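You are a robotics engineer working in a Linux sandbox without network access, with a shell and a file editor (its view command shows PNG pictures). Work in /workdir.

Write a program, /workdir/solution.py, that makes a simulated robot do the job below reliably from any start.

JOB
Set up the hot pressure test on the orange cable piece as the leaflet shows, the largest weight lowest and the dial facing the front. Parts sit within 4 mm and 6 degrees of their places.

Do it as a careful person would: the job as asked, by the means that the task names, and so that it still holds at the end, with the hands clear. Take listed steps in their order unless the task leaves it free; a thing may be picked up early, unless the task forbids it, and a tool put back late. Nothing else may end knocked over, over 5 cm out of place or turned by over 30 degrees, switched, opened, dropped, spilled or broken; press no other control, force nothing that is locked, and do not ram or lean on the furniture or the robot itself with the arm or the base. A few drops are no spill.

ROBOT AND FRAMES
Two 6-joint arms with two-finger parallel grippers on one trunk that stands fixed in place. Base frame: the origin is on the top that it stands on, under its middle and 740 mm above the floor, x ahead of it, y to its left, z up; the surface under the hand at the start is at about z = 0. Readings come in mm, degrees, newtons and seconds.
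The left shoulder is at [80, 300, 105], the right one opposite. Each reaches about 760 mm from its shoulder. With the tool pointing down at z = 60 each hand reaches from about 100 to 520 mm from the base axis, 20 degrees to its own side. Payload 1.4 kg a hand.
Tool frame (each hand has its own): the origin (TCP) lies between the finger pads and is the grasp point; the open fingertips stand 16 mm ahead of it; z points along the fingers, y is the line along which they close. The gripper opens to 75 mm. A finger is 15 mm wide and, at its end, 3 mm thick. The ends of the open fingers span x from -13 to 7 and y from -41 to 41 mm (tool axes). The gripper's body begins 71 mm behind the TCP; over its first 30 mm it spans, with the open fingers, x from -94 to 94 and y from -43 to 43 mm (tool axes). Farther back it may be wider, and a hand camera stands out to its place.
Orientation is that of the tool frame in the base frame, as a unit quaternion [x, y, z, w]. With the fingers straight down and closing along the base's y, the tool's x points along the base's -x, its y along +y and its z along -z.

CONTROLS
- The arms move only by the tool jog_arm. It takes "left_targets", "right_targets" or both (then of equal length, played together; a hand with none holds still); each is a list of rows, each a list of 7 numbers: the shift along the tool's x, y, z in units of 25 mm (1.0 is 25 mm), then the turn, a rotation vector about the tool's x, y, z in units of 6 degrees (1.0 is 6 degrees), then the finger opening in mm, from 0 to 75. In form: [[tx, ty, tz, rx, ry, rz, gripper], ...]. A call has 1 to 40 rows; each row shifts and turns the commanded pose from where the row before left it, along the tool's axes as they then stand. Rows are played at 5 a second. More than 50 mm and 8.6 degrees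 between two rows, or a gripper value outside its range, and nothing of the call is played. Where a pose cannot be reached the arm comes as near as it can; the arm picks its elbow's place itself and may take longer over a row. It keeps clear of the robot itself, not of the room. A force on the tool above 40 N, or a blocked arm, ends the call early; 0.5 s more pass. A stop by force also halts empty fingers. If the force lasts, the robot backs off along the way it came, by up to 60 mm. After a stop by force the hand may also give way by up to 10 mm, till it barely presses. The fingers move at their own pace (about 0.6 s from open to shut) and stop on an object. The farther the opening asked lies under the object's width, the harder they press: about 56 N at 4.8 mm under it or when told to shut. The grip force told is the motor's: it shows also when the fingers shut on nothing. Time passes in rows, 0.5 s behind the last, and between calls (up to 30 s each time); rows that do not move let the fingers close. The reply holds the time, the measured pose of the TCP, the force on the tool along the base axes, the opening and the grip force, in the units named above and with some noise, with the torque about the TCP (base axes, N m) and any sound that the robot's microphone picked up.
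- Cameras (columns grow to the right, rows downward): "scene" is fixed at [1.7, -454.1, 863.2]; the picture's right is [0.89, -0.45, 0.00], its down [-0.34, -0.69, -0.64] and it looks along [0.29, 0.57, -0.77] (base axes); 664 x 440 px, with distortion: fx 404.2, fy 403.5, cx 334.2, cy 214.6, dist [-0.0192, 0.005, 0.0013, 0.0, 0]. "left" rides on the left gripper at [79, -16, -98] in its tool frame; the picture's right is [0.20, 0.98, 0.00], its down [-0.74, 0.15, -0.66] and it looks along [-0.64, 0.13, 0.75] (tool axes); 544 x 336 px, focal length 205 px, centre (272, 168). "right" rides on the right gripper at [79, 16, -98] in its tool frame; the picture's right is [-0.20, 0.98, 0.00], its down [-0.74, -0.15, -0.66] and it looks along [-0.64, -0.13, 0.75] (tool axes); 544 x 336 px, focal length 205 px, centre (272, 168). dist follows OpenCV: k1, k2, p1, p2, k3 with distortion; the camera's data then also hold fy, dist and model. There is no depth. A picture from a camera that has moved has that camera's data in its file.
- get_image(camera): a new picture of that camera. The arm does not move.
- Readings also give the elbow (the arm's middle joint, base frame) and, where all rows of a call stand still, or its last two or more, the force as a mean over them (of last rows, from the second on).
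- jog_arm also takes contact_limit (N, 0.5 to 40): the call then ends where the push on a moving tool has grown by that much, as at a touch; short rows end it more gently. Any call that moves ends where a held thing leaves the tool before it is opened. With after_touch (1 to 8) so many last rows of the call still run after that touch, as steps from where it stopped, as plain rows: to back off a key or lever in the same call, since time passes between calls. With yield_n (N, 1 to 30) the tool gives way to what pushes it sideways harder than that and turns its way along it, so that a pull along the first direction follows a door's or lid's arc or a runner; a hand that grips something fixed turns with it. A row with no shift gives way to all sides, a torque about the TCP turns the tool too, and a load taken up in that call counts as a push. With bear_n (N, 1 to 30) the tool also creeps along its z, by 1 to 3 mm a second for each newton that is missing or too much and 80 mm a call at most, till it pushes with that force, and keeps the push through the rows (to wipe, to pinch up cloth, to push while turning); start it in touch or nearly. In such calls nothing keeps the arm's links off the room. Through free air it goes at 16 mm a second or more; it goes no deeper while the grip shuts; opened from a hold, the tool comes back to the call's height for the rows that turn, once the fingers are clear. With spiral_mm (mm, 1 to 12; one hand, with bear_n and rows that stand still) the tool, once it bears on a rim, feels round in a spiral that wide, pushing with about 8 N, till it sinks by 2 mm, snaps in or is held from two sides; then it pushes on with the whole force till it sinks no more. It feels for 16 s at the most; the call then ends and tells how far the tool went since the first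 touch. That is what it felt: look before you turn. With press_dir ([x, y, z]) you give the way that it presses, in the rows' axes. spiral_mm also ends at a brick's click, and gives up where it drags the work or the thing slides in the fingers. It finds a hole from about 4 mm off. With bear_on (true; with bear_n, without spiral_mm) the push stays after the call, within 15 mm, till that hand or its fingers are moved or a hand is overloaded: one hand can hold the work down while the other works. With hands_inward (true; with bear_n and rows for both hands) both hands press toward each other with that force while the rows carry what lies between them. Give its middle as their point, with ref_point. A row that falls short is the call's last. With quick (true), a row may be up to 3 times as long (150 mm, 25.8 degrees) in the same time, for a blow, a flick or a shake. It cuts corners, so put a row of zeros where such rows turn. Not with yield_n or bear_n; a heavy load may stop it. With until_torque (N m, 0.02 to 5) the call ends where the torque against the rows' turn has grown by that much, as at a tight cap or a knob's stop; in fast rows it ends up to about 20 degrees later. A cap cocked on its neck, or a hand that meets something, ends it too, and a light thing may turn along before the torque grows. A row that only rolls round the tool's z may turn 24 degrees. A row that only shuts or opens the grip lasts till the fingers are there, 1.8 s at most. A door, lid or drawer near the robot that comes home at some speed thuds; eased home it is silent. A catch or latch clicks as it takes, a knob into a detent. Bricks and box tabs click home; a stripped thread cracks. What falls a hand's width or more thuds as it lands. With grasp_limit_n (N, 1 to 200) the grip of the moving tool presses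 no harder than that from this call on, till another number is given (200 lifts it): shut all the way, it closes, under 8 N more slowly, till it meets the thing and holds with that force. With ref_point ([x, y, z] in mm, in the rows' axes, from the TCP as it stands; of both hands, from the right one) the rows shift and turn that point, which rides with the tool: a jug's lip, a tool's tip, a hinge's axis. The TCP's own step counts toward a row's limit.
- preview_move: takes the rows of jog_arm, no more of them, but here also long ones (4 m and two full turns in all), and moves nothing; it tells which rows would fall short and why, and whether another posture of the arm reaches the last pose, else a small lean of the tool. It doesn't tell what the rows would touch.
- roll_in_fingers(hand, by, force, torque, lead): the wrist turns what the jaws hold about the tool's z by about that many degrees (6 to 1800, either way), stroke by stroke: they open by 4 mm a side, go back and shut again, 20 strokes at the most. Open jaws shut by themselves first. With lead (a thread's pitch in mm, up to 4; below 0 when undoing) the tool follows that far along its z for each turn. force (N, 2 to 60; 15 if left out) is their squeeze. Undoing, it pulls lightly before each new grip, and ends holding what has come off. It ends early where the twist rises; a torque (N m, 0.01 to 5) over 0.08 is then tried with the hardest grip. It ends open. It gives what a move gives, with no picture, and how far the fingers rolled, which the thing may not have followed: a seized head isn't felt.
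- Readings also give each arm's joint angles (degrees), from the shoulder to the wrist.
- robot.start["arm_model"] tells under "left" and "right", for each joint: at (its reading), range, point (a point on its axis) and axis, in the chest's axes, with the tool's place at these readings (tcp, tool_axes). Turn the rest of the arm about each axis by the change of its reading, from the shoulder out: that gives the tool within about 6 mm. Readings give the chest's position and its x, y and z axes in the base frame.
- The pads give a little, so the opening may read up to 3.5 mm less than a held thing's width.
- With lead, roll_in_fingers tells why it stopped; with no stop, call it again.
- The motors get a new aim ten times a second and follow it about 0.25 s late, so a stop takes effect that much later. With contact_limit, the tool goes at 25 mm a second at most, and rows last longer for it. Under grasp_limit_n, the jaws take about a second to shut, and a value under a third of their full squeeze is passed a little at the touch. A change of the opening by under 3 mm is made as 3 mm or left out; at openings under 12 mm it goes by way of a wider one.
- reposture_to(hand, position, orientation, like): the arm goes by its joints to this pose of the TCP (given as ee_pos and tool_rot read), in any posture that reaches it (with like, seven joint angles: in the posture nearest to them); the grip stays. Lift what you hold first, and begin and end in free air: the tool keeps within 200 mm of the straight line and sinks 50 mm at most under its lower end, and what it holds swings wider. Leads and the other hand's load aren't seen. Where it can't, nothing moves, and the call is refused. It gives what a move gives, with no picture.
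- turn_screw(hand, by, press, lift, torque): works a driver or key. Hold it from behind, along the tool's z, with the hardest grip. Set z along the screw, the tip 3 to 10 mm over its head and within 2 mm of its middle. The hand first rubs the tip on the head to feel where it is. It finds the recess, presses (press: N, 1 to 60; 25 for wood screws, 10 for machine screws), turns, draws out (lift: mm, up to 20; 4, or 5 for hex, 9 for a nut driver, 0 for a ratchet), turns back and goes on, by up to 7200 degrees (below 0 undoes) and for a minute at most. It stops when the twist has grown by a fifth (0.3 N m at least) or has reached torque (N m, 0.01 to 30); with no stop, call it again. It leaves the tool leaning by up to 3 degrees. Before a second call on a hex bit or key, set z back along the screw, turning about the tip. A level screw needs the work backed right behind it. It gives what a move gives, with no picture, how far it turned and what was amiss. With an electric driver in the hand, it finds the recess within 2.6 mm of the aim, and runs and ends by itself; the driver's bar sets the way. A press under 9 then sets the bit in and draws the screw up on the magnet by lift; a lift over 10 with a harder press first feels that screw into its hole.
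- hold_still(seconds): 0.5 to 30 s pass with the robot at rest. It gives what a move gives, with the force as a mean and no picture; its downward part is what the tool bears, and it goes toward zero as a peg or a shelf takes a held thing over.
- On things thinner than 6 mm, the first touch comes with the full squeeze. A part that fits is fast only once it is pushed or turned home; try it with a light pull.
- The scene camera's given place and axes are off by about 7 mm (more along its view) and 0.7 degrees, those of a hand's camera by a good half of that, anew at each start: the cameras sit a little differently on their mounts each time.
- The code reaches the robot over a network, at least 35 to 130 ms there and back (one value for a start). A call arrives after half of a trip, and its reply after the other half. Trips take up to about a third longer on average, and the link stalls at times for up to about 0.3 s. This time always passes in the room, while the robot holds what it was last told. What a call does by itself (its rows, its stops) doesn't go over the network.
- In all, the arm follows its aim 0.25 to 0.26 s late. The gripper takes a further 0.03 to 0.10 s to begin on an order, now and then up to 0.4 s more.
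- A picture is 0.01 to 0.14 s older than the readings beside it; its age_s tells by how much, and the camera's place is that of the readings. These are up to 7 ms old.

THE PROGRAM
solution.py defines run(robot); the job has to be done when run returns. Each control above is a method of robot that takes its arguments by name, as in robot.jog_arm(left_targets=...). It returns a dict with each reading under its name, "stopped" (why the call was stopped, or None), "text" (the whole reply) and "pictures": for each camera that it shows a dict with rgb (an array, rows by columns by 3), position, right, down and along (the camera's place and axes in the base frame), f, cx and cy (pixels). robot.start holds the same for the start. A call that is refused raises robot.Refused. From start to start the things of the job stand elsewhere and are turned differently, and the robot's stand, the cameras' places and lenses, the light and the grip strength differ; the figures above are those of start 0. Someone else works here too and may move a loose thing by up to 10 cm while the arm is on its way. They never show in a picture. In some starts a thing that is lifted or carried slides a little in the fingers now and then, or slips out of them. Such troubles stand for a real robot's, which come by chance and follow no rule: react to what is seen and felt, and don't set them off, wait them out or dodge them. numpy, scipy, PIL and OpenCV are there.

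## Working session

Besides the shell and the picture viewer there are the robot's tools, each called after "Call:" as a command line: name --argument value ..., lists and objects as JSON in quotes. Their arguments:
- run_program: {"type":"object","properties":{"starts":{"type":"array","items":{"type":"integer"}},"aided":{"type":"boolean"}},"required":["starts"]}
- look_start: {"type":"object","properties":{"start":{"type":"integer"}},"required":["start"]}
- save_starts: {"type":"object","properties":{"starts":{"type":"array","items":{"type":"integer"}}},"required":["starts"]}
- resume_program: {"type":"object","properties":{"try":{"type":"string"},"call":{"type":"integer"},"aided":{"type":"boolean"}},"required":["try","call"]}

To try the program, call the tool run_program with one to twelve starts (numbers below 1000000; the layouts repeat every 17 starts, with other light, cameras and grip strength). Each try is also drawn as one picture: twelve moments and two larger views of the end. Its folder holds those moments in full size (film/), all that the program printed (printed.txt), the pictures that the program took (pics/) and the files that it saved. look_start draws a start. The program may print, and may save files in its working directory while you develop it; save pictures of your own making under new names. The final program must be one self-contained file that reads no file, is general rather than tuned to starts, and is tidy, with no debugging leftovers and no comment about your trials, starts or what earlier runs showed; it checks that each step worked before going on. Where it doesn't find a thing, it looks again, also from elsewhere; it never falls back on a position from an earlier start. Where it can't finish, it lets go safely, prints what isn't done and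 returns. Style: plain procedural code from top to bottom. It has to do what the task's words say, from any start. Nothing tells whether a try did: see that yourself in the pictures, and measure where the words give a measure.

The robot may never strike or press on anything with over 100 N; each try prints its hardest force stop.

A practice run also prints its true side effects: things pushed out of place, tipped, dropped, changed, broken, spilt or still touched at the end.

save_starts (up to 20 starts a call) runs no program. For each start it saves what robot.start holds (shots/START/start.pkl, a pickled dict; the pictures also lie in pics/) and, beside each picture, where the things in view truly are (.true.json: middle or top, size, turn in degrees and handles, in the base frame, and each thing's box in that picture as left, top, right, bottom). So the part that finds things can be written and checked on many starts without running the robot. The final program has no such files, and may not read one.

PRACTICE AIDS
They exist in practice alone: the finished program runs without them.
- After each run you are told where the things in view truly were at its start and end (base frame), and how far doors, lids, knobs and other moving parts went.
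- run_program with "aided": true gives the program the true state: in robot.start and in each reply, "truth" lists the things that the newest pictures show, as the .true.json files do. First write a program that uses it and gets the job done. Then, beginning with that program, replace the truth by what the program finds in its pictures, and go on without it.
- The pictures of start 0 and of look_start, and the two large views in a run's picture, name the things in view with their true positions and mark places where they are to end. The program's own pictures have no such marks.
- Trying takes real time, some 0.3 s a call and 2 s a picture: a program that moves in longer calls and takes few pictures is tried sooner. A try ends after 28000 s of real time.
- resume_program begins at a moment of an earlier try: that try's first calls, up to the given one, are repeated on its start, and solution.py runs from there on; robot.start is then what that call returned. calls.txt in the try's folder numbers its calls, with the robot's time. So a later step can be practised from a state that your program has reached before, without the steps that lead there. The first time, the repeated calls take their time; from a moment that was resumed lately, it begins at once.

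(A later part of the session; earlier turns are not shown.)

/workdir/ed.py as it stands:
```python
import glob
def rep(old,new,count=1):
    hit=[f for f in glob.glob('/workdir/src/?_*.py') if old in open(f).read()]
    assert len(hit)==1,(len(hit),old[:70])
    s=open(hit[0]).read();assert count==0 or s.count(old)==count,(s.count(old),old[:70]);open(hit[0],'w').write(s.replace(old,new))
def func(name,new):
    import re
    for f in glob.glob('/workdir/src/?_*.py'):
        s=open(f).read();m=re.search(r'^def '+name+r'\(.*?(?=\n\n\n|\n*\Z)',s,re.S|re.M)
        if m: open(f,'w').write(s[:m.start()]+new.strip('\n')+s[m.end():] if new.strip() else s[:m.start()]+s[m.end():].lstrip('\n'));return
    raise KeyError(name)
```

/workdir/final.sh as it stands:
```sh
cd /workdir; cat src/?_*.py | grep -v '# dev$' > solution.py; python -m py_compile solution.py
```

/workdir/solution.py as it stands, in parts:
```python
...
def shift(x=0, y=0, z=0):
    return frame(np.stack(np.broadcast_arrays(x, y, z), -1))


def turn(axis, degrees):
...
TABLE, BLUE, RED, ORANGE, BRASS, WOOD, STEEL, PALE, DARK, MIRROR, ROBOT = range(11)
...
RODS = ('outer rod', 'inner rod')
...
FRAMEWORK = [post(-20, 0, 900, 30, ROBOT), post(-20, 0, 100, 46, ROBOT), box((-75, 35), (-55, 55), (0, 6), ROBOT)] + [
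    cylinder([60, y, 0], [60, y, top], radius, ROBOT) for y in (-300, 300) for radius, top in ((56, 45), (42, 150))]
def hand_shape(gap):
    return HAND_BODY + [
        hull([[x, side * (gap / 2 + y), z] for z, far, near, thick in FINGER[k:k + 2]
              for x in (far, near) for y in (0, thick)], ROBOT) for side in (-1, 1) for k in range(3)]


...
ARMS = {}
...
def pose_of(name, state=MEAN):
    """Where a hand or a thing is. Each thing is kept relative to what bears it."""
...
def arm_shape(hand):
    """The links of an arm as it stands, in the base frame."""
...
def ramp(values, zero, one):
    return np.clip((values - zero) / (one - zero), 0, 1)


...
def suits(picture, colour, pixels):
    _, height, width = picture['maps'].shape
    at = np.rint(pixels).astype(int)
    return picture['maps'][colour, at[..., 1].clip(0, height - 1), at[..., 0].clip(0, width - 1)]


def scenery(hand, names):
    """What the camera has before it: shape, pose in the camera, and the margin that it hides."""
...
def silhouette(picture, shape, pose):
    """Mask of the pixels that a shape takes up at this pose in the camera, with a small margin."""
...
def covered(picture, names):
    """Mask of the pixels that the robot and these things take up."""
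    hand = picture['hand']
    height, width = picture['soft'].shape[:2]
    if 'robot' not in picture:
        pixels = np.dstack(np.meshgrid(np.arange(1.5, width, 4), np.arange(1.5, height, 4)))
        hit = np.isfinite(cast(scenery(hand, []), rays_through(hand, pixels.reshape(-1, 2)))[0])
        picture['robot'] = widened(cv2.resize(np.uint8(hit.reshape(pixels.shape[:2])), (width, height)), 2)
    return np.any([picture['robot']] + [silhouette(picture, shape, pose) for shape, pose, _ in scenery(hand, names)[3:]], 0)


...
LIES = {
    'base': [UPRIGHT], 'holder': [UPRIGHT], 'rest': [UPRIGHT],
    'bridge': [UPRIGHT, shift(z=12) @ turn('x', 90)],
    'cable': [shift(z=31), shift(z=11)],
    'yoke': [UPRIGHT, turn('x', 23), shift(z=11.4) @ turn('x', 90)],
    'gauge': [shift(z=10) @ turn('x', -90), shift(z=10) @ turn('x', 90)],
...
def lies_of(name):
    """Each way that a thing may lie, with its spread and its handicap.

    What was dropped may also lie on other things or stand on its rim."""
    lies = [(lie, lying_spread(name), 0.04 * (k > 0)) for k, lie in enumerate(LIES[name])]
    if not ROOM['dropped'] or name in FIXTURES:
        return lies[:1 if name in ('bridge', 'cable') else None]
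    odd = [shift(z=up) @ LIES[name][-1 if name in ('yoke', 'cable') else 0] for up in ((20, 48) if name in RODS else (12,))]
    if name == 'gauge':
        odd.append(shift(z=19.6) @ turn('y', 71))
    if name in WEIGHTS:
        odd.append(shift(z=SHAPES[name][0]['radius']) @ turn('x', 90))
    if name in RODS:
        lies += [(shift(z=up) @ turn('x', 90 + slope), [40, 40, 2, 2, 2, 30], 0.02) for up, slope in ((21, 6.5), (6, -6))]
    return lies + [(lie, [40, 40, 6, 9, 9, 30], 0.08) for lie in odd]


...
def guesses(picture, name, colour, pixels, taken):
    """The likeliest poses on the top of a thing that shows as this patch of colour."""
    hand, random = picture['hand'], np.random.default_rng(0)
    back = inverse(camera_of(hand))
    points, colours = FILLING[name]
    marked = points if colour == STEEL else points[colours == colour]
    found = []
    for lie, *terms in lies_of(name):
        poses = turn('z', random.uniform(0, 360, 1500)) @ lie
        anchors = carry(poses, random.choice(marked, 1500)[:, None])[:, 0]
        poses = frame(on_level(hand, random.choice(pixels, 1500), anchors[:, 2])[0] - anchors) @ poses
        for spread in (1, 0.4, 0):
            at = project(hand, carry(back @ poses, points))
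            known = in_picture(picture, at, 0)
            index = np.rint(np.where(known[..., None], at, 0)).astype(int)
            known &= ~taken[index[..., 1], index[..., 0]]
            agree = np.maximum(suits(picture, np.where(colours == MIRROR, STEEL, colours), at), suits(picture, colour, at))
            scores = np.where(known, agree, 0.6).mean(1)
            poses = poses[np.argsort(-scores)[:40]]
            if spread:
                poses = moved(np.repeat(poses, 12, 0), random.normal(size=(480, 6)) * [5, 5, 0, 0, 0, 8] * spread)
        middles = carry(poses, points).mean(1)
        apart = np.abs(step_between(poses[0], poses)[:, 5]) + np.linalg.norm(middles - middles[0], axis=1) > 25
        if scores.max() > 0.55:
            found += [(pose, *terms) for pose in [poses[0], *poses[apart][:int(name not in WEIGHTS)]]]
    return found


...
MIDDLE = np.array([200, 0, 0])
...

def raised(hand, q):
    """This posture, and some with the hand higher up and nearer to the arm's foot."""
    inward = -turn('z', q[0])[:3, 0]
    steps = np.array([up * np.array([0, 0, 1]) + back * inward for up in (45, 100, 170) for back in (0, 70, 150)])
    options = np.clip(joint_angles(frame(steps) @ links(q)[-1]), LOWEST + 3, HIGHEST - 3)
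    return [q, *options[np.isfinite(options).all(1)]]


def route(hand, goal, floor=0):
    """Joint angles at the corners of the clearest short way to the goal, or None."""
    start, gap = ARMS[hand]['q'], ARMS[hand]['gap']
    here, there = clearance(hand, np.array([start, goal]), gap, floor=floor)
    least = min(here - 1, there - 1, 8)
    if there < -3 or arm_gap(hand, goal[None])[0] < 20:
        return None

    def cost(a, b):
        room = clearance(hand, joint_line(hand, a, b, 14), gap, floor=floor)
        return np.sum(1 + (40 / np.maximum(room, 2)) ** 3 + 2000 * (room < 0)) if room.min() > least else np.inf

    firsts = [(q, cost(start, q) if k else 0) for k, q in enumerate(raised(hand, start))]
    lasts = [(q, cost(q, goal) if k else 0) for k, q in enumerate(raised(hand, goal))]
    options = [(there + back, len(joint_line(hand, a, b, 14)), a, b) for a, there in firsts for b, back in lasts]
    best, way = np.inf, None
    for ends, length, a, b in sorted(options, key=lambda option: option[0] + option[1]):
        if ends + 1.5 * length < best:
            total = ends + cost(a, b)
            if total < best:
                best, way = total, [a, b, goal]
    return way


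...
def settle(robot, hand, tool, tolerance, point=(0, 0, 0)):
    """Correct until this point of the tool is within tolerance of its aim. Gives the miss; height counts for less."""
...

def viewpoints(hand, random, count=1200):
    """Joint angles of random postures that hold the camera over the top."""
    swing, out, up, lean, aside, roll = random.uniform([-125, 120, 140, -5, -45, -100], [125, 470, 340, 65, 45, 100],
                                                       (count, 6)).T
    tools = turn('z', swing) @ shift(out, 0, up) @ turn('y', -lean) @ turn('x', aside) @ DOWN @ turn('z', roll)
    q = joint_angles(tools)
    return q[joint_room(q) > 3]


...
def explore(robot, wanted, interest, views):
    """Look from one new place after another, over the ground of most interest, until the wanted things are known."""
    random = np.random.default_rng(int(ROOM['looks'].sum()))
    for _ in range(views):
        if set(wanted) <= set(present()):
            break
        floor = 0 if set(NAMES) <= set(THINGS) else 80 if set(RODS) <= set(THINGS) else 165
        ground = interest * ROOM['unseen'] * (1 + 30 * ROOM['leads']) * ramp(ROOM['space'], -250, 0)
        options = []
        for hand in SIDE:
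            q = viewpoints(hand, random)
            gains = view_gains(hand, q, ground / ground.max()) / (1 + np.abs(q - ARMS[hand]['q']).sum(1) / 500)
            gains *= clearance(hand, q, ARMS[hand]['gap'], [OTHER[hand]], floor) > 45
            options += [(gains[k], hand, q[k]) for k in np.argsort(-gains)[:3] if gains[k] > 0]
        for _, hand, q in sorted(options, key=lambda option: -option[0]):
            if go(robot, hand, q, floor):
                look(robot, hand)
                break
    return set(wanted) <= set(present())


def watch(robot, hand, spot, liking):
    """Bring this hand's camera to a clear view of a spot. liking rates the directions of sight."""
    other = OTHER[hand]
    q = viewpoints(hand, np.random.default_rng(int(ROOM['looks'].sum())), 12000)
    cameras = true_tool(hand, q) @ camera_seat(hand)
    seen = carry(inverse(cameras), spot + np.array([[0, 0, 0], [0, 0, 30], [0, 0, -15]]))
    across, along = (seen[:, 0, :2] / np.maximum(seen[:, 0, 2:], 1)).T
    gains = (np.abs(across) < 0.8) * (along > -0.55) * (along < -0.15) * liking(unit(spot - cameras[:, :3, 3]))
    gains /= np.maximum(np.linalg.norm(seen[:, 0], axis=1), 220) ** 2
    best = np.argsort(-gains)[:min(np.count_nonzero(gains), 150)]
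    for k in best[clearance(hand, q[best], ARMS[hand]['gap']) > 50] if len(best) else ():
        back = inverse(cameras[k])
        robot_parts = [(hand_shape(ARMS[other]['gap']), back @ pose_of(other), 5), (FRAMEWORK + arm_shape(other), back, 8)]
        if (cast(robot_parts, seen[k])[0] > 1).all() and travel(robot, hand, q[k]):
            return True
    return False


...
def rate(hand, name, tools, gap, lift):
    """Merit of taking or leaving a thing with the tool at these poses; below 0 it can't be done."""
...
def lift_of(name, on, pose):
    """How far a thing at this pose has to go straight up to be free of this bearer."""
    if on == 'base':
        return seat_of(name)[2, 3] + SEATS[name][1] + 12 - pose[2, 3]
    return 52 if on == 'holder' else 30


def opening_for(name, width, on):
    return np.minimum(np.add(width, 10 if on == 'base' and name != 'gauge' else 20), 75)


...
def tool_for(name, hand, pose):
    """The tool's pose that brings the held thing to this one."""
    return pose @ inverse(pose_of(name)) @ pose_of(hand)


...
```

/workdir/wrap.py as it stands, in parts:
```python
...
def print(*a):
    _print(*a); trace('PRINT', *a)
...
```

```bash
cd /workdir; sed -n 1,340p src/d_job.py
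```

```text
# ---------------------------------------------------------------- grasps and seats

def grasps(point, azimuths, leans, width, best_lean, room=None, extra=0):
    """Tool poses that pinch a thing at this point. room is how far below it the fingertips may go."""
    table = []
    for azimuth in azimuths:
        for lean in leans:
            cos, sin = np.cos(np.radians(lean)), np.sin(np.radians(lean))
            depths, aside = (0, 5, 9, 12.5), 0
            if room is not None:
                aside = np.clip(lean / 8, -3, 3)
                depths = [max(16.5 + ((6.5 - abs(aside)) * abs(sin) - room) / cos, 0)]
            for depth in depths:
                pose = shift(*point) @ turn('z', azimuth) @ turn('y', -lean) @ DOWN @ shift(-aside, 0, -depth)
                table.append((pose, width, extra + ((lean - best_lean) / 25) ** 2 + 0.3 * depth * (room is None)))
    return table


def from_the_side(height):
    """Grasps of a level bar at this height by its upper and lower faces, for when it has fallen over."""
    return [(shift(x, 0, height) @ turn('x', 90) @ pose, width, cost) for x in (-30, 30)
            for pose, width, cost in grasps((0, 0, 0), [0, 180], range(-30, 31, 15), 12, 0, 9, 24)]


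ROUND, HALVES = turn('z', np.arange(0, 360, 15)), turn('z', np.array([0, 180]))
THICKNESS = dict(zip(WEIGHTS, (12, 9.5, 8)))
GRASPS = {
    'cable': [grasp for x in (-39, 39) for grasp in grasps((x, 0, 0), [0], range(-30, 61, 15), 22, 15)],
    'yoke': grasps((0, 0, 60), range(0, 180, 15), range(-105, 106, 15), 10, 20) + from_the_side(18),
    'bridge': grasps((0, 0, 6), [0], range(-45, 46, 9), 24, 10, 5)
    + grasps((0, 0, 17), range(0, 180, 15), range(-36, 37, 9), 17, 10, 4, 4) + from_the_side(6),
    'gauge': grasps((0, 0, 21), [-90, 90], range(-130, 131, 10), 53, 50)
    + grasps((0, 0, 21), [0, 180], (-90, -70, -50, *range(0, 101, 10)), 20, 50)
    + [(shift(z=21) @ turn('y', skew) @ pose, width, cost) for skew in (-55, -30, 30, 55)
       for pose, width, cost in grasps((0, 0, 0), [-90, 90], (65, 90, 115), 53, 90, extra=12)],
}
GRASPS.update({name: grasps((0, 0, 100), [0], range(-110, 111, 10), 12, 20)
               + grasps((0, 0, 75), [0], range(40, 111, 10), 12, 20) for name in RODS})
GRASPS.update({name: grasps((0, 0, THICKNESS[name] / 2), [0], range(-60, 41, 5), width, 5, THICKNESS[name] / 2 - 1)
               + grasps((0, 0, THICKNESS[name] / 2), [0], (-85, 60, 85, 110), width, 60, extra=24)[::2]
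               for name, width in zip(WEIGHTS, (52, 42, 32))})
# The turns that leave a thing as it was.
SAME = {name: ROUND for name in RODS + WEIGHTS}
SAME.update(yoke=HALVES, bridge=HALVES, gauge=ROUND[:1],
            cable=(HALVES[:, None] @ turn('x', np.arange(0, 360, 15))).reshape(-1, 4, 4))
# In the leaflet's order: the height of each part's seat, and how far above it the part first meets its guides.
SEATS = {'outer rod': (14.5, 27), 'inner rod': (14.5, 27), 'cable': (45.6, 9), 'yoke': (56.5, 106.5),
         'large weight': (80, 51), 'medium weight': (92, 39), 'small weight': (101.7, 29.5),
         'bridge': (149, 18), 'gauge': (185, 40)}
GUIDES = dict(zip(SEATS, ['base'] * 3 + [RODS[0]] + ['yoke'] * 3 + [RODS[0], 'bridge']))
SOCKETS = {}


def seat_of(name):
    """Where a part belongs. The dial faces the side of the base that has the label."""
    yaw = 90 if name == 'cable' else 180 if name == 'gauge' and ROOM['front'] < 0 else 0
    return pose_of('base') @ shift(SOCKETS.get(name, 0), 0, SEATS[name][0]) @ turn('z', yaw)


def foot_of(name, pose, stem=54):
    """The point of a part at this pose that goes into its guides first, or for the gauge, so far down its stem."""
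    return pose[:3] @ [0, 0, -stem * (name == 'gauge'), 1]


def mouth_of(name):
    """Where a part has to be as it first meets what guides it."""
    pose = seat_of(name) @ shift(z=SEATS[name][1])
    if name in ('yoke', 'bridge'):
        tops = np.array([pose_of(rod)[:3] @ [0, 0, 153, 1] for rod in RODS])
        x, y, _ = (tops[1] - tops[0]) @ pose[:3, :3]
        pose = frame(tops.mean(0), pose[:3, :3]) @ turn('z', np.degrees(np.arctan(y / x)))
        return pose @ shift(z=-4.5 if name == 'yoke' else -0.5)
    if name in WEIGHTS:
        return frame(pose_of('yoke')[:3] @ [0, 0, 74.5, 1], pose[:3, :3])
    if name == 'gauge':
        return frame(pose_of('bridge')[:3] @ [0, 0, 22, 1], pose[:3, :3]) @ shift(z=54)
    return pose


def most_like(name, pose, model):
    """Of the poses in which a thing is just as in this one, the one that is turned most like the model."""
    spins = SAME[name]
    if len(spins) > 2:
        spins = (HALVES[:, None] @ turn('x' if name == 'cable' else 'z', np.arange(360))).reshape(-1, 4, 4)
    return (pose @ spins)[np.linalg.norm(step_between(model, pose @ spins)[:, 3:], axis=1).argmin()]


def seated(name, slack=0):
    """Whether a part was seen in its place; a slack of 1 allows the job's full tolerance.

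    Guides leave less play than the camera's error, and a part that has missed them is far off."""
    if name not in present() or THINGS[name]['on'] != 'base':
        return False
    off = step_between(most_like(name, seat_of(name), pose_of(name)), pose_of(name))
    trace('seated?', name, off)  # dev
    return (np.hypot(*off[:2]) < (2 + 2 * slack if name == 'cable' else 7) and off[2] < 4.5
            and np.hypot(*off[3:5]) < 6 and abs(off[5]) < 3 + 3 * slack)


# ---------------------------------------------------------------- planning

# The points of a hand that are the first to meet the top.
OUTPOSTS = np.array([[x, y, z] for x, z in ((0, 16), (-94, -66), (95, -98)) for y in (-16, 16)], float)


def note_setback(hand, tool):
    """Note a posture in which something went wrong, to shun it from now on."""
    ARMS[hand]['setbacks'] = np.vstack([ARMS[hand]['setbacks'], np.nan_to_num(angles_for(hand, tool))])


def rate(hand, name, tools, gap, lift):
    """Merit of taking or leaving a thing with the tool at these poses; below 0 it can't be done."""
    shape = tools.shape[:-2]
    tools, gap = tools.reshape(-1, 4, 4), np.broadcast_to(gap, shape).ravel()
    merit = np.full(len(tools), -99.)
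    rows = np.flatnonzero((tools[:, 2, 2] < 0.2) & (carry(tools, OUTPOSTS)[..., 2].min(1) > -5))
    rows = rows[joint_room(angles_for(hand, tools[rows])) > 1]
    if not len(rows):
        return merit.reshape(shape)
    q = angles_for(hand, np.stack([tools[rows] @ shift(z=-back) for back in (0, 20, 45)]
                                  + [shift(z=lift * share) @ tools[rows] for share in (0.5, 1)], 1))
    room = joint_room(q).min(1) + 6 * (THINGS[name]['on'] == hand)
    for width in np.unique(gap):
        able = np.flatnonzero((gap[rows] == width) & (room > 1))
        for some in (able[k:k + 400] for k in range(0, len(able), 400)):
            clear = clearance(hand, q[some].reshape(-1, 6), width, [name, OTHER[hand]]).reshape(-1, 5)
            clear = (clear - [0, 1, 2, 2, 2]).min(1)
            strain = np.interp(q[some, :, 2].min(1), [14, 38, 55], [16, 2, 0]) + np.abs(q[some, 0, 4]) / 30
            ease = 30 - 60 / np.clip(clear, 2.5, 30) - strain - 12 / np.minimum(room[some], 12)
            setbacks = (np.abs(q[some, :1] - ARMS[hand]['setbacks']).max(2) < 14).sum(1)
            merit[rows[some]] = np.where(clear > 2.5, np.maximum(ease, 0.1) - 9 * setbacks, clear - 10)
    return merit.reshape(shape)


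@cache
def grasp_table(name):
    """The grasps in which the open hand clears the thing. A narrow miss or a poor view of its foot costs extra."""
    table = []
    for grasp, width, cost in GRASPS[name]:
        balls = hand_balls('left', min(width + 20, 75))
        points = carry(grasp @ shift(z=-np.array([0, 20, 45])), balls[:, :3])
        room = (np.min([distance(solid, points) for solid in SHAPES[name]], 0) - balls[:, 3]).min()
        _, along, depth = foot_of(name, inverse(grasp @ camera_seat('left')))
        if room > (0.5 if name == 'bridge' else 4):
            table.append((grasp, width, cost + 3 * max(4 - room, 0) + 10 * ramp(abs(along) / max(depth, 1), 0.5, 0.8)))
    return table


def lift_of(name, on, pose):
    """How far a thing at this pose has to go straight up to be free of this bearer."""
    if on == 'base':
        return seat_of(name)[2, 3] + SEATS[name][1] + 12 - pose[2, 3]
    return 52 if on == 'holder' else 30


def opening_for(name, width, on):
    return np.minimum(np.add(width, 10 if on == 'base' and name != 'gauge' else 20), 75)


def rate_grasps(hand, name, poses, on, tools, widths, costs):
    """Merit of each of these grasps, for the thing at each of these poses."""
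    merit = rate(hand, name, poses[:, None] @ np.array(tools), opening_for(name, widths, on), lift_of(name, on, poses[0]))
    return np.where(merit > 0, 30 + merit - np.array(costs) / 2, -999)


def ways_to_hold(name, pose, on, handicap=0):
    """The ways to hold a thing at this pose, each with its merit, hand, tool pose in the thing and width."""
    tools, widths, costs = zip(*grasp_table(name))
    ways = []
    for hand in SIDE:
        merit = rate_grasps(hand, name, pose @ SAME[name], on, tools, widths, costs)
        ways += [dict(merit=merit[:, k].max() - handicap, hand=hand, grasp=SAME[name][merit[:, k].argmax()] @ tools[k],
                      width=widths[k], cost=costs[k], pose=pose) for k in np.flatnonzero(merit.max(0) > 0)]
    return ways


def best_ways(name, ways, poses, on):
    """For each pose, the best of these ways to hold a thing that serves there too: merit, index and spin."""
    spins = SAME[name]
    merit = np.full((len(poses) * len(spins), len(ways) + 1), -999.)
    for hand in SIDE:
        own = [k for k, way in enumerate(ways) if way['hand'] == hand]
        if own:
            there, *grasps = ([ways[k][key] for k in own] for key in ('merit', 'grasp', 'width', 'cost'))
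            merit[:, own] = there + rate_grasps(hand, name, (poses[:, None] @ spins).reshape(-1, 4, 4), on, *grasps)
    merit = merit.reshape(len(poses), -1)
    spin, index = np.divmod(merit.argmax(1), len(ways) + 1)
    return merit.max(1), index, spins[spin]


def free_poses(name, hands=tuple(SIDE)):
    """Poses in which a thing can be laid down on clear green top, at spots spread over these arms' reach."""
    room = np.min([ROOM['space'] - 25, FOOT_DISTANCE - 100, np.hypot(GRID[..., 0] + 20, GRID[..., 1]) - 70], 0)
    for other in set(THINGS) - {name}:
        local = carry(inverse(pose_of(other)), GRID + [0, 0, 8])
        room = np.min([room] + [distance(solid, local) for solid in SHAPES[other]], 0)
    ends = corners(SHAPES[name])
    middle = (ends.min(0) + ends.max(0)) / 2
    reach = np.min([np.linalg.norm(GRID - arm_foot(hand)[:3, 3], axis=2) for hand in hands], 0)
    merit = np.minimum(room - np.linalg.norm(ends - middle, axis=1).max(), 57) - 0.075 * np.abs(reach - 300)
    usable = (reach < 430) & (room > 35) & (cv2.blur(np.float32(ROOM['green'] > 0), (9, 9)) > 0.6)
    lies = {'yoke': LIES[name][1:], 'gauge': LIES[name], 'cable': LIES[name][1:]}.get(name, LIES[name][:1])
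    poses = [np.zeros((0, 4, 4))]
    while usable.any() and len(poses) < 10 * len(lies):
        spot = GRID[usable][merit[usable].argmax()]
        for lie in lies:
            lie = frame(-(lie[:3] @ [*middle, 1]) * [1, 1, 0]) @ lie
            poses.append(frame(spot) @ ROUND[::24 if name in WEIGHTS else 2] @ lie)
        usable &= np.linalg.norm(GRID - spot, axis=2) > 110
    poses = np.vstack(poses)
    return poses[room[cells_of(carry(poses, ends))].min(1) > 15]


def assorted(ways):
    """The best few ways of each hand, and some of the others."""
    hands = [sorted((way for way in ways if way['hand'] == hand), key=lambda way: -way['merit']) for hand in SIDE]
    return [way for own in hands for way in own[:3] + own[3::len(own) // 12 + 1]]


def ways_to_finish(name):
    """The ways to hold a part in its seat. If need be, a weight slides the last bit by itself, and the gauge
    goes in askew and is turned from there."""
    ways = ways_to_hold(name, seat_of(name), 'base')
    if name in WEIGHTS:
        ways += ways_to_hold(name, shift(z=9) @ seat_of(name), 'base', 12)
    if name == 'gauge':
        askew = seat_of(name) @ ROUND[2:-1]
        for pose, merit in zip(askew, best_ways(name, assorted(ways), askew, 'base')[0]):
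            if merit > 0:
                ways += ways_to_hold(name, pose, 'base', 18 + max(105 - merit, 0))
    return ways


def plan(name):
    """A hand, grasp and width to take a part with, and the pose and bearer to bring it to.

    That is its seat if one grasp serves well at both ends, and else a place on the top to grasp it anew."""
    pose, on, finals, step = pose_of(name), THINGS[name]['on'], ways_to_finish(name), None
    (best,), (index,), (spin,) = best_ways(name, finals, pose[None], on)
    trace('direct', name, len(finals), best)  # dev
    if best > 0:
        way = finals[index]
        step = way['hand'], spin @ way['grasp'], way['width'], way['pose'], 'base'
    if best < 80 and finals and len(poses := free_poses(name)):
        ways = assorted(ways_to_hold(name, pose, on))
        there, choice, _ = best_ways(name, ways, poses, None)
        onward = best_ways(name, assorted(finals), poses, None)[0]
        halfway = np.random.uniform(20, 25, len(poses)) + 10 * ramp(np.linalg.norm(poses[:, :3, 3] - MIDDLE, axis=1), 500, 0)
        shaky = (name == 'yoke') & (poses[:, 2, 2] > 0.5)
        merit = np.minimum(there, np.maximum(onward, halfway)) * (1 - 0.3 * shaky)
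        k = (merit + 0.2 * np.maximum(there, onward)).argmax()
        trace('via', there[k], onward[k], poses[k][:3, 3])  # dev
        if merit[k] > max(best, 0) + 15 or (ways and not step):
            way = ways[choice[k]] if there[k] > 0 else max(ways, key=lambda way: way['merit'])
            step = way['hand'], way['grasp'], way['width'], poses[k], None
    return step


# ---------------------------------------------------------------- handling

def attach(name, on, pose, spread, pivot):
    """Put a thing on a new bearer. Its spread holds for shifts along and turns about the pivot's axes."""
    put(name, on, pose, np.zeros(6))
    slopes = step_between(pose, pivot @ nudge(0.01 * np.diag(spread)) @ inverse(pivot) @ pose) / 0.01
    COVARIANCE[SLOT[name], SLOT[name]] = slopes.T @ slopes


def backed_off(hand, tool, gap, ignore):
    """The tool drawn back along its z as far as is free, up to 75 mm."""
    poses = tool @ shift(z=-np.arange(20, 76, 5))
    q = angles_for(hand, poses)
    free = joint_room(q) > 1
    free[free] = clearance(hand, q[free], gap, ignore) > 3
    return poses[max(np.append(free, False).argmin() - 1, 0)]


def find(robot, name):
    """See to it that a thing's place is known: look where it was last, then everywhere, and ever more leniently."""
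    for leniency in (0, 0.08, 0.16):
        if name in present():
            break
        ROOM.update(unseen=np.ones(HOME.shape), leniency=leniency)
        if name in THINGS:
            near = np.linalg.norm(GRID - pose_of(name)[:3, 3] * [1, 1, 0], axis=2)
            explore(robot, [name], ramp(near, 260, 40) ** 2, 5)
        ROOM['dropped'] |= not explore(robot, [name], WITHIN_REACH, 8)
    ROOM['leniency'] = 0
    return name in present()


def approach(robot, name, hand, grasp):
    """Bring the open fingers round a thing. False if it is not where it was, or they don't get there."""
    planned = pose_of(name)
    for final in (False, True):
        look(robot, hand)
        pose = most_like(name, pose_of(name), planned)
        trace('pick', name, 'off', step_between(planned, pose), 'to go', step_between(pose_of(hand), pose @ grasp))  # dev
        off = step_between(planned @ grasp, pose @ grasp)
        if not (final or name in present()) or np.linalg.norm(off[:3]) > 12 or np.linalg.norm(off[3:]) > 12:
            return False
        if not (final or slide(robot, hand, pose @ grasp @ shift(z=-20))) or settle(robot, hand, pose @ grasp, 1.3) > 4:
            note_setback(hand, planned @ grasp)
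            return False
    return True


def pick(robot, name, hand, grasp, width):
    """Grasp a thing. False if the fingers don't get hold of it."""
    planned, opening = pose_of(name) @ grasp, opening_for(name, width, THINGS[name]['on'])
    above = backed_off(hand, planned, opening, [OTHER[hand]])
    grip(robot, hand, opening)
    if not go(robot, hand, angles_for(hand, above)):
        note_setback(hand, planned)
        return False
    if approach(robot, name, hand, grasp):
        in_hand = inverse(pose_of(hand)) @ pose_of(name)
        grip(robot, hand, 0)
        trace('gap', ARMS[hand]['gap'], width)  # dev
        if width - 5 < ARMS[hand]['gap'] < width + 2.5:
            attach(name, hand, in_hand, [1.2, 1.5, 1.2, 2, 3, 2], np.eye(4))
            ARMS[hand]['hold'] = ARMS[hand]['gap']
            return True
        grip(robot, hand, min(max(opening, ARMS[hand]['gap'] + 10), 75))
        note_setback(hand, planned)
        THINGS[name]['lost'] = True
    slide(robot, hand, above)
    return False


def holds(robot, name, hand):
    """Whether the thing is still in the fingers. If it has just slipped out, note where to look for it."""
    if THINGS[name]['on'] != hand:
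        return False
    if ARMS[hand]['gap'] < ARMS[hand]['hold'] - 2:
        grip(robot, hand, 0)
        loosen(name, stray_spread(name))
        ARMS[hand]['hold'] = ARMS[hand]['gap']
        if name in RODS and 3.5 < ARMS[hand]['gap'] < 8.5:
```

```bash
cd /workdir; sed -n 341,670p src/d_job.py
```

```text
            print(f'The {name} has slid down to its spigot.')
            tips = carry(inverse(pose_of(name)) @ pose_of(hand), [[-7, 0, 15], [6, 0, 15]])
            displace(name, shift(z=tips[:, 2].min() - 138))
    if ARMS[hand]['gap'] > 3.5:
        return True
    print(f'The {name} slipped out of the fingers.')
    pose, seat = pose_of(name), seat_of(name)
    if np.hypot(*(pose - seat)[:2, 3]) < 6:
        put(name, 'base', inverse(pose_of('base')) @ frame(seat[:3, 3], pose[:3, :3]), [1.5, 1.5, 3, 2, 2, 5])
        THINGS[name]['misses'] = 2
    else:
        lies = np.vstack([turn('z', np.arange(360)) @ lie for lie in LIES[name][name == 'yoke':]])
        lie = lies[np.linalg.norm(step_between(pose, lies)[:, 3:], axis=1).argmin()]
        put(name, None, frame(pose[:3, 3] * [1, 1, 0]) @ lie, lying_spread(name))
    THINGS[name]['lost'] = ROOM['dropped'] = True
    slide(robot, hand, backed_off(hand, pose_of(hand), 0, [name]))
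    grip(robot, hand, 75 if clearance(hand, ARMS[hand]['q'][None], 75, [name])[0] > 10 else 20)
    look(robot, hand)
    return False


def let_go(robot, name, hand, on, pose, spread):
    """Ease the push, open the fingers, draw the hand back and see where the thing has stayed."""
    follow(robot, hand, [ARMS[hand]['q']], free=False)
    grip(robot, hand, opening_for(name, ARMS[hand]['gap'] + 1, on))
    pose = inverse(pose_of(on)) @ pose
    attach(name, on, pose, spread, frame(pose[:3, 3]))
    slide(robot, hand, backed_off(hand, pose_of(hand), ARMS[hand]['gap'], [name]))
    if look(robot, hand)['seen'].get(name) is False:
        THINGS[name]['lost'] = True
    if name in ('cable', 'gauge') and on == 'base':
        inspect(robot, name, hand)


def tool_for(name, hand, pose):
    """The tool's pose that brings the held thing to this one."""
    return pose @ inverse(pose_of(name)) @ pose_of(hand)


def bring(robot, name, hand, pose):
    """Carry the held thing to this pose."""
    goal = np.clip(angles_for(hand, tool_for(name, hand, pose)), LOWEST + 2, HIGHEST - 2)
    arrived = go(robot, hand, goal)
    if not holds(robot, name, hand):
        return False
    loosen(name, 0.3 * stray_spread(name))
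    return arrived


def line_up(robot, name, hand, spin, eyes):
    """Line the held part up just over its guides, by these hands' cameras."""
    for up, tolerance, looks in ((10, 1.5, eyes[:-1]), (4, 0.6, eyes)):
        for eye in looks:
            look(robot, eye)
        off = step_between(mouth_of(name) @ spin, pose_of(name))
        trace('over', off)  # dev
        if 'base' not in present() or THINGS[name]['misses'] > 1 or np.hypot(*off[:2]) > 30 or off[2] < 0:
            return False
        tool = tool_for(name, hand, shift(z=up) @ mouth_of(name) @ spin)
        if settle(robot, hand, tool, tolerance, foot_of(name, inverse(pose_of(hand)) @ pose_of(name))) > 4 * tolerance:
            note_setback(hand, tool_for(name, hand, seat_of(name) @ spin))
            return False
    return True


def lower(robot, name, hand, pose, slack):
    """Lower the held thing to within slack of this pose. Friction holds a stretched arm back by several
    millimetres, so aim deeper until the thing gets there or the hand bears down on something."""
    deeper = 0
    for _ in range(4):
        moving = slide(robot, hand, tool_for(name, hand, shift(z=-deeper) @ pose), 4, free=False)
        lag = pose_of(name)[2, 3] - pose[2, 3]
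        trace('   lag', step_between(pose, pose_of(name))[:3], ARMS[hand]['force'])  # dev
        if not moving or lag < slack or ARMS[hand]['force'][2] > 4.5 or deeper + lag > 24:
            break
        deeper += min(lag, 6)
    return moving and lag < slack


def sink(robot, name, hand, spin, eyes, short):
    """Lower the lined-up part down its guides, to so far short of its seat. True if it can be let go."""
    way = mouth_of(name)[2, 3] - seat_of(name)[2, 3]
    for depth in np.arange(15, way - short - 6, 24):
        pose = moved(mouth_of(name), step_between(mouth_of(name), seat_of(name)) * depth / way) @ spin
        if not lower(robot, name, hand, pose, 5):
            return False
        if depth == 15 and len(eyes) > 1:
            look(robot, eyes[0])
            trace('   entered', foot_of(name, pose_of(name)) - foot_of(name, pose))  # dev
            if np.hypot(*(foot_of(name, pose_of(name)) - foot_of(name, pose))[:2]) > 5:
                return False
    for _ in range(2):
        lower(robot, name, hand, shift(z=short - 1) @ seat_of(name) @ spin, 2.5)
        for eye in eyes:
            look(robot, eye)
        off = foot_of(name, pose_of(name), 14) - foot_of(name, seat_of(name), 14)
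        trace('down', step_between(seat_of(name) @ spin, pose_of(name)), ARMS[hand]['force'])  # dev
        if off[2] < np.clip(way / 3, 3.5, 13):
            return np.hypot(*off[:2]) < 7
    return False


def lift_to(robot, name, hand, height):
    """Lift the held thing straight up until it is seen at this height, even if it slides in the fingers.

    Where the arm's reach ends short of that, the thing is leant back for the last bit."""
    for most in (0, 5, 10):
        if pose_of(name)[2, 3] > height - 6 or not holds(robot, name, hand):
            break
        poses = leant_back(hand, shift(z=height - pose_of(name)[2, 3]) @ pose_of(name), most)
        tools = tool_for(name, hand, poses)
        slide(robot, hand, tools[np.argmax(joint_room(angles_for(hand, tools)) > 0)], free=False)
        if holds(robot, name, hand):
            look(robot, hand)


def insert(robot, name, hand, goal):
    """Put the held part down its guides to the goal, turned in the handiest way, and let go of it."""
    short, aside = goal[2, 3] - seat_of(name)[2, 3], np.zeros(2)
    spins = frame([0, 0, 0], (inverse(seat_of(name)) @ goal)[:3, :3]) @ SAME[name]
    if name == 'cable':
        # Slanted fingers take it back with them a little as they let go.
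        spins = spins @ shift(1.9 * pose_of(name)[:3, 0] @ pose_of(hand)[:3, 2])
    for attempt in range(7):
        if not (holds(robot, name, hand) and find(robot, 'base')) or THINGS[name]['misses'] > 3:
            return
        if set(borne_by('base')) & set(missing()):
            return
        tools = tool_for(name, hand, shift(z=short) @ seat_of(name) @ spins)
        merit = rate(hand, name, tools, ARMS[hand]['gap'] + 10, lift_of(name, 'base', goal))
        spin = shift(*aside) @ spins[merit.argmax()]
        trace('insert', name, 'merit', merit.max(), aside)  # dev
        if merit.max() < -9:
            return
        if not bring(robot, name, hand, shift(z=24) @ mouth_of(name) @ spin):
            note_setback(hand, tools[merit.argmax()])
            continue
        in_view = look(robot, hand)['seen'].get(GUIDES[name]) and name != 'gauge'
        watched = (attempt or not in_view) and second_view(robot, hand, foot_of(name, mouth_of(name)))
        eyes = [OTHER[hand], hand] if watched else [hand]
        down = line_up(robot, name, hand, spin, eyes) and sink(robot, name, hand, spin, eyes, short)
        for part in borne_by('base'):
            loosen(part, [0.4, 0.4, 0.2, 0.4, 0.4, 0.3])
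        if not holds(robot, name, hand):
            return
        if down:
            pose = shift(z=seat_of(name)[2, 3] - pose_of(name)[2, 3]) @ pose_of(name)
            let_go(robot, name, hand, 'base', pose, [1.5, 1.5, 2, 1.5, 1.5, 2])
            return
        print(f'The {name} did not go in.')
        drift = (foot_of(name, inverse(mouth_of(name)) @ pose_of(name)))[:2] - aside
        aside = -drift * min(0.6, 1.5 / np.hypot(*drift)) + np.random.normal(0, 0.7 * (attempt > 1), 2)
        loosen(name, 0.5 * stray_spread(name))
        lift_to(robot, name, hand, mouth_of(name)[2, 3] + 20)
    note_setback(hand, tools[merit.argmax()])


def turn_gauge(robot, hand, goal):
    """Turn the held gauge about its stem in the bush, until its dial faces as at the goal, and let go of it."""
    foot = pose_of('gauge')[:3, 3]
    for _ in range(3):
        arc = straight(frame(foot, pose_of('gauge')[:3, :3]), frame(foot, goal[:3, :3]), spin=2)
        path = angles_for(hand, tool_for('gauge', hand, arc))
        if joint_room(path).min() < 0 or not follow(robot, hand, path, free=False):
            note_setback(hand, pose_of(hand))
            break
        look(robot, hand)
        trace('turned', step_between(goal, pose_of('gauge')))  # dev
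        if abs(step_between(goal, pose_of('gauge'))[5]) < 1.5:
            break
    let_go(robot, 'gauge', hand, 'base', pose_of('gauge'), [1, 1, 1, 1, 1, 3])


def lay_down(robot, name, hand, poses, on=None):
    """Put the held thing down at the handiest of these poses, if any is within reach."""
    poses = (poses[:, None] @ SAME[name]).reshape(-1, 4, 4)
    for _ in range(3):
        if not (len(poses) and holds(robot, name, hand)):
            return
        lift = lift_of(name, on, poses[0])
        merit = rate(hand, name, tool_for(name, hand, poses), ARMS[hand]['gap'] + 10, lift)
        pose = poses[merit.argmax()]
        trace('lay', name, merit.max(), pose[:3, 3])  # dev
        if merit.max() < -9:
            return
        local = inverse(pose_of(on)) @ pose
        if bring(robot, name, hand, shift(z=lift + 10) @ pose):
            look(robot, hand)
            pose, foot = pose_of(on) @ local, (inverse(pose_of(hand)) @ pose_of(name))[:3, 3]
            if settle(robot, hand, tool_for(name, hand, shift(z=47 if on else 10) @ pose), 1.2, foot) < (3 if on else 8):
                if not on or lower(robot, name, hand, shift(z=29) @ pose, 5):
                    lower(robot, name, hand, shift(z=-3) @ pose, 1.5)
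            if holds(robot, name, hand) and pose_of(name)[2, 3] < pose[2, 3] + 8:
                let_go(robot, name, hand, on, pose, np.minimum(lying_spread(name), 4))
                return
        if holds(robot, name, hand):
            note_setback(hand, tool_for(name, hand, pose))
            lift_to(robot, name, hand, pose[2, 3] + lift)


def set_aside(robot, name, hand):
    """Free a hand of its load on any clear spot. If the fingers are in the way, it stands on an edge and tips over."""
    for tilt in (0, 15, 40, 70):
        if THINGS[name]['on'] == hand:
            poses = free_poses(name, [hand])
            if tilt:
                tilts = ROUND[::6] @ turn('x', tilt) @ inverse(ROUND[::6])
                poses = frame(poses[::3, None, :3, 3], tilts[:, :3, :3] @ poses[::3, None, :3, :3]).reshape(-1, 4, 4)
                poses[:, 2, 3] -= carry(poses, corners(SHAPES[name]))[..., 2].min(1)
                ROOM['dropped'] = True
            lay_down(robot, name, hand, poses)


# ---------------------------------------------------------------- the job

def set_up(start):
    """Begin with no knowledge but the robot's own readings."""
    THINGS.clear()
    SOCKETS.clear()
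    MEAN[:] = 0
    COVARIANCE[:] = np.diag(np.r_[ARM_SPREAD, ARM_SPREAD, np.zeros(6 * len(NAMES))] ** 2)
    ROOM.update(looks=np.zeros(HOME.shape), green=np.zeros(HOME.shape), leads=np.zeros(HOME.shape),
                unseen=np.ones(HOME.shape), front=0, dropped=False, leniency=0)
    ARMS.update(left={}, right={})
    take_readings(start)
    for hand, arm in ARMS.items():
        picture = start['pictures'][hand]
        arm.update(seat=inverse(arm['reading']) @ camera_reading(picture), command=arm['reading'], opening=75,
                   lens=(picture['f'], picture['cx'] - 0.5, picture['cy'] - 0.5), setbacks=np.zeros((0, 6)))


def survey(robot):
    """Raise both hands and look round until all things and the base's front are known."""
    for hand in SIDE:
        interpret(hand, robot.start['pictures'][hand]['rgb'])
    for hand in SIDE:
        rise(robot, hand)
        look(robot, hand)
    explore(robot, NAMES, WITHIN_REACH, 25)
    for last in (False, False, True):
        for name in present():
            if THINGS[name]['sightings'] < 2:
                view(robot, name)
                THINGS[name]['lost'] |= last and THINGS[name]['sightings'] < 2
    explore(robot, NAMES, WITHIN_REACH, 10)
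    trace('found', missing(), ROOM['front'])  # dev
    if not all(find(robot, name) for name in ('base', *RODS)):
        return False
    for _ in range(6):
        if abs(ROOM['front']) < 8:
            view(robot, 'base')
    return True


def order_of_work():
    """The leaflet's order. The rod that is the easier to take comes first and gets the farther socket."""
    rods = sorted(RODS, key=lambda rod: -max(
        (way['merit'] for way in ways_to_hold(rod, pose_of(rod), THINGS[rod]['on'])), default=0))
    nearer = 55 if (inverse(pose_of('base')) @ pose_of(rods[0]))[0, 3] > 0 else -55
    SOCKETS.update(zip(rods, (-nearer, nearer)))
    return rods + [name for name in SEATS if name not in RODS]


def view(robot, name):
    """Look at a thing from a new place."""
    ROOM['unseen'][:] = 1
    explore(robot, [None], ramp(np.linalg.norm(GRID - pose_of(name)[:3, 3] * [1, 1, 0], axis=2), 130, 60), 1)


def move_part(robot, name, hand, grasp, width, goal, on):
    """Carry out one step of a plan. A part that can't be got to its goal is put back."""
    bearer, from_seat = THINGS[name]['on'], inverse(seat_of(name)) @ goal
    if not pick(robot, name, hand, grasp, width):
        return
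    origin, goal = pose_of(name), seat_of(name) @ from_seat if on else goal
    if name == 'gauge' and on == 'base' and np.linalg.norm(step_between(goal, origin)[:3]) < 6:
        turn_gauge(robot, hand, goal)
        return
    lift_to(robot, name, hand, origin[2, 3] + lift_of(name, bearer, origin))
    if on == 'base':
        insert(robot, name, hand, goal)
    else:
        lay_down(robot, name, hand, goal[None])
    if bearer != 'base' and (on or bearer):
        lay_down(robot, name, hand, origin[None], bearer)
    set_aside(robot, name, hand)


def mount(robot, name, earlier):
    """Get one part into its place, grasping it anew as often as that takes. The earlier ones have to be in theirs."""
    for attempt in range(20):
        hand = THINGS.get(name, {}).get('on')
        gone = [k for k, part in enumerate(earlier) if part in missing()]
        if attempt % 6 == 5 and name in present() and hand is None:
            forget(name)
        if hand in ARMS:
            THINGS[name]['misses'] = 0
            insert(robot, name, hand, seat_of(name))
            set_aside(robot, name, hand)
        elif gone:
            if not mount(robot, earlier[gone[0]], earlier[:gone[0]]):
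                return False
        elif not (find(robot, 'base') and find(robot, name)) or seated(name, attempt / 20):
            break
        elif step := plan(name):
            trace('plan', name, step[0], step[2], step[4], 'lean', np.degrees(np.arccos(-(pose_of(name) @ step[1])[2, 2])))  # dev
            move_part(robot, name, *step)
        else:
            view(robot, name)
    return seated(name, 1)


def run(robot):
    set_up(robot.start)
    try:
        if survey(robot):
            order = order_of_work()
            if all(mount(robot, name, order[:k]) for k, name in enumerate(order)):
                view(robot, 'base')
    except (robot.Refused, ValueError) as trouble:
        print('The work broke off:', trouble)
    for hand in SIDE:
        for name in borne_by(hand):
            set_aside(robot, name, hand)
        travel(robot, hand, TUCKED + [25 * SIDE[hand], 0, 0, 0, 0, 0])
    left = [name for name in SEATS if not seated(name, 1)]
    print('Not done: ' + ', '.join(left) + ' not in place.' if left else 'The test is set up.')
```

```bash
cd /workdir; cp -r src src_029; cat > e.py <<'EOF'
from ed import *
rep("and np.hypot(*off[3:5]) < 6 and abs(off[5]) < 3 + 3 * slack)","and np.hypot(*off[3:5]) < 6 + 3 * slack and abs(off[5]) < 3 + 3 * slack)")
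rep("def raised(hand, q):","def raised(q):")
rep("raised(hand, start)","raised(start)")
rep("raised(hand, goal)","raised(goal)")
rep("def viewpoints(hand, random, count=1200):","def viewpoints(random, count=1200):")
rep("q = viewpoints(hand, random)","q = viewpoints(random)")
rep("viewpoints(hand, np.random","viewpoints(np.random")
rep("""    return np.any([picture['robot']] + [silhouette(picture, shape, pose) for shape, pose, _ in scenery(hand, names)[3:]], 0)
""","""    things = [silhouette(picture, shape, pose) for shape, pose, _ in scenery(hand, names)[3:]]
    return np.any([picture['robot'], *things], 0)
""")
rep("""    odd = [shift(z=up) @ LIES[name][-1 if name in ('yoke', 'cable') else 0] for up in ((20, 48) if name in RODS else (12,))]
""","""    flat = LIES[name][-1 if name in ('yoke', 'cable') else 0]
    odd = [shift(z=up) @ flat for up in ((20, 48) if name in RODS else (12,))]
""")
rep("""        lies += [(shift(z=up) @ turn('x', 90 + slope), [40, 40, 2, 2, 2, 30], 0.02) for up, slope in ((21, 6.5), (6, -6))]
""","""        lies += [(shift(z=up) @ turn('x', 90 + slope), [40, 40, 2, 2, 2, 30], 0.02)
                 for up, slope in ((21, 6.5), (6, -6))]
""")
rep("""            agree = np.maximum(suits(picture, np.where(colours == MIRROR, STEEL, colours), at), suits(picture, colour, at))
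""","""            agree = np.maximum(suits(picture, np.where(colours == MIRROR, STEEL, colours), at),
                               suits(picture, colour, at))
""")
rep("""        robot_parts = [(hand_shape(ARMS[other]['gap']), back @ pose_of(other), 5), (FRAMEWORK + arm_shape(other), back, 8)]
""","""        robot_parts = [(hand_shape(ARMS[other]['gap']), back @ pose_of(other), 5),
                       (FRAMEWORK + arm_shape(other), back, 8)]
""")
rep("""    merit = rate(hand, name, poses[:, None] @ np.array(tools), opening_for(name, widths, on), lift_of(name, on, poses[0]))
""","""    lift = lift_of(name, on, poses[0])
    merit = rate(hand, name, poses[:, None] @ np.array(tools), opening_for(name, widths, on), lift)
""")
rep("""        halfway = np.random.uniform(20, 25, len(poses)) + 10 * ramp(np.linalg.norm(poses[:, :3, 3] - MIDDLE, axis=1), 500, 0)
""","""        central = ramp(np.linalg.norm(poses[:, :3, 3] - MIDDLE, axis=1), 500, 0)
        halfway = np.random.uniform(20, 25, len(poses)) + 10 * central
""")
rep('''    """Whether a part was seen in its place; a slack of 1 allows the job's full tolerance.
''','''    """Whether a part was seen in its place; the slack, from 0 to 1, widens the limits.
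''')
EOF
python e.py; bash final.sh; awk 'length>120{print FILENAME": "FNR": "length; print}' solution.py; grep -n "trace\|# dev\|open(\|pickle\|truth" solution.py; python -m pyflakes solution.py 2>&1 | head; wc -l solution.py; grep -n "^ *#" solution.py | grep -v -- '-----'
```

```text
solution.py: 1951: 121
            if settle(robot, hand, tool_for(name, hand, shift(z=47 if on else 10) @ pose), 1.2, foot) < (3 if on else 8):
828:    vague = np.trace(prior[:3, :3]) > (far / 25) ** 2
python3.13: No module named pyflakes
2086 solution.py
140:# One finger in sections along the tool's z: z, far x, near x and thickness.
273:# Each arm's errors: foot, joint zeros, sag per N m, what wanders with the posture, and the camera's seat.
631:# How each thing may lie on the top, the colour to look for, and a point of it that has this colour.
785:    # Seen face on, the round gauge fits about as well at a false tilt.
823:    # Seen from low down, the base's edge can't be told from its shadow.
1112:# The rest has two pegs, at either end.
1114:# The room round its feet and its pole that the robot will not enter.
1152:    # The leaflet leans back, so there is more room higher up.
1220:# For friction each joint trails its command: by LEAD times the way it has gone, and by PLAY at most.
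1475:# The turns that leave a thing as it was.
1479:# In the leaflet's order: the height of each part's seat, and how far above it the part first meets its guides.
1534:# The points of a hand that are the first to meet the top.
1886:        # Slanted fingers take it back with them a little as they let go.
```

```bash
cd /workdir; cat > e.py <<'EOF'
from ed import *
rep("# How each thing may lie on the top, the colour to look for, and a point of it that has this colour.","# How each thing may lie on the top, and the colours to look for.")
rep("""            if settle(robot, hand, tool_for(name, hand, shift(z=47 if on else 10) @ pose), 1.2, foot) < (3 if on else 8):
""","""            over = tool_for(name, hand, shift(z=47 if on else 10) @ pose)
            if settle(robot, hand, over, 1.2, foot) < (3 if on else 8):
""")
EOF
python e.py; bash final.sh; awk 'length>120{print FILENAME": "FNR": "length; print}' solution.py
cat > lint.py <<'EOF'
import ast,collections,builtins
src=open('/workdir/solution.py').read();t=ast.parse(src)
loads=collections.Counter(n.id for n in ast.walk(t) if isinstance(n,ast.Name) and isinstance(n.ctx,ast.Load))
glob=set(dir(builtins))
for n in t.body:
    if isinstance(n,ast.FunctionDef):
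        glob.add(n.name)
        if not loads[n.name]: print('unused func',n.name)
    elif isinstance(n,(ast.Import,ast.ImportFrom)):
        for a in n.names:
            nm=a.asname or a.name; glob.add(nm)
            if not loads[nm]: print('unused import',nm)
    elif isinstance(n,ast.Assign):
        for tg in n.targets:
            for m in ast.walk(tg):
                if isinstance(m,ast.Name):
                    glob.add(m.id)
                    if not loads[m.id]: print('unused global',m.id)
for f in t.body:
    if isinstance(f,ast.FunctionDef):
        l={n.id for n in ast.walk(f) if isinstance(n,ast.Name) and isinstance(n.ctx,ast.Load)}
        s={n.id for n in ast.walk(f) if isinstance(n,ast.Name) and isinstance(n.ctx,ast.Store)}
        a={x.arg for n in ast.walk(f) if isinstance(n,ast.arguments) for x in n.args+n.kwonlyargs}
        d={n.name for n in ast.walk(f) if isinstance(n,(ast.FunctionDef,ast.ExceptHandler))}
        for v in (s|a)-l-{'_'}: print('unused',f.name,v)
        for v in l-s-a-d-glob: print('undefined',f.name,v)
EOF
python lint.py
```

```text
unused func run
```

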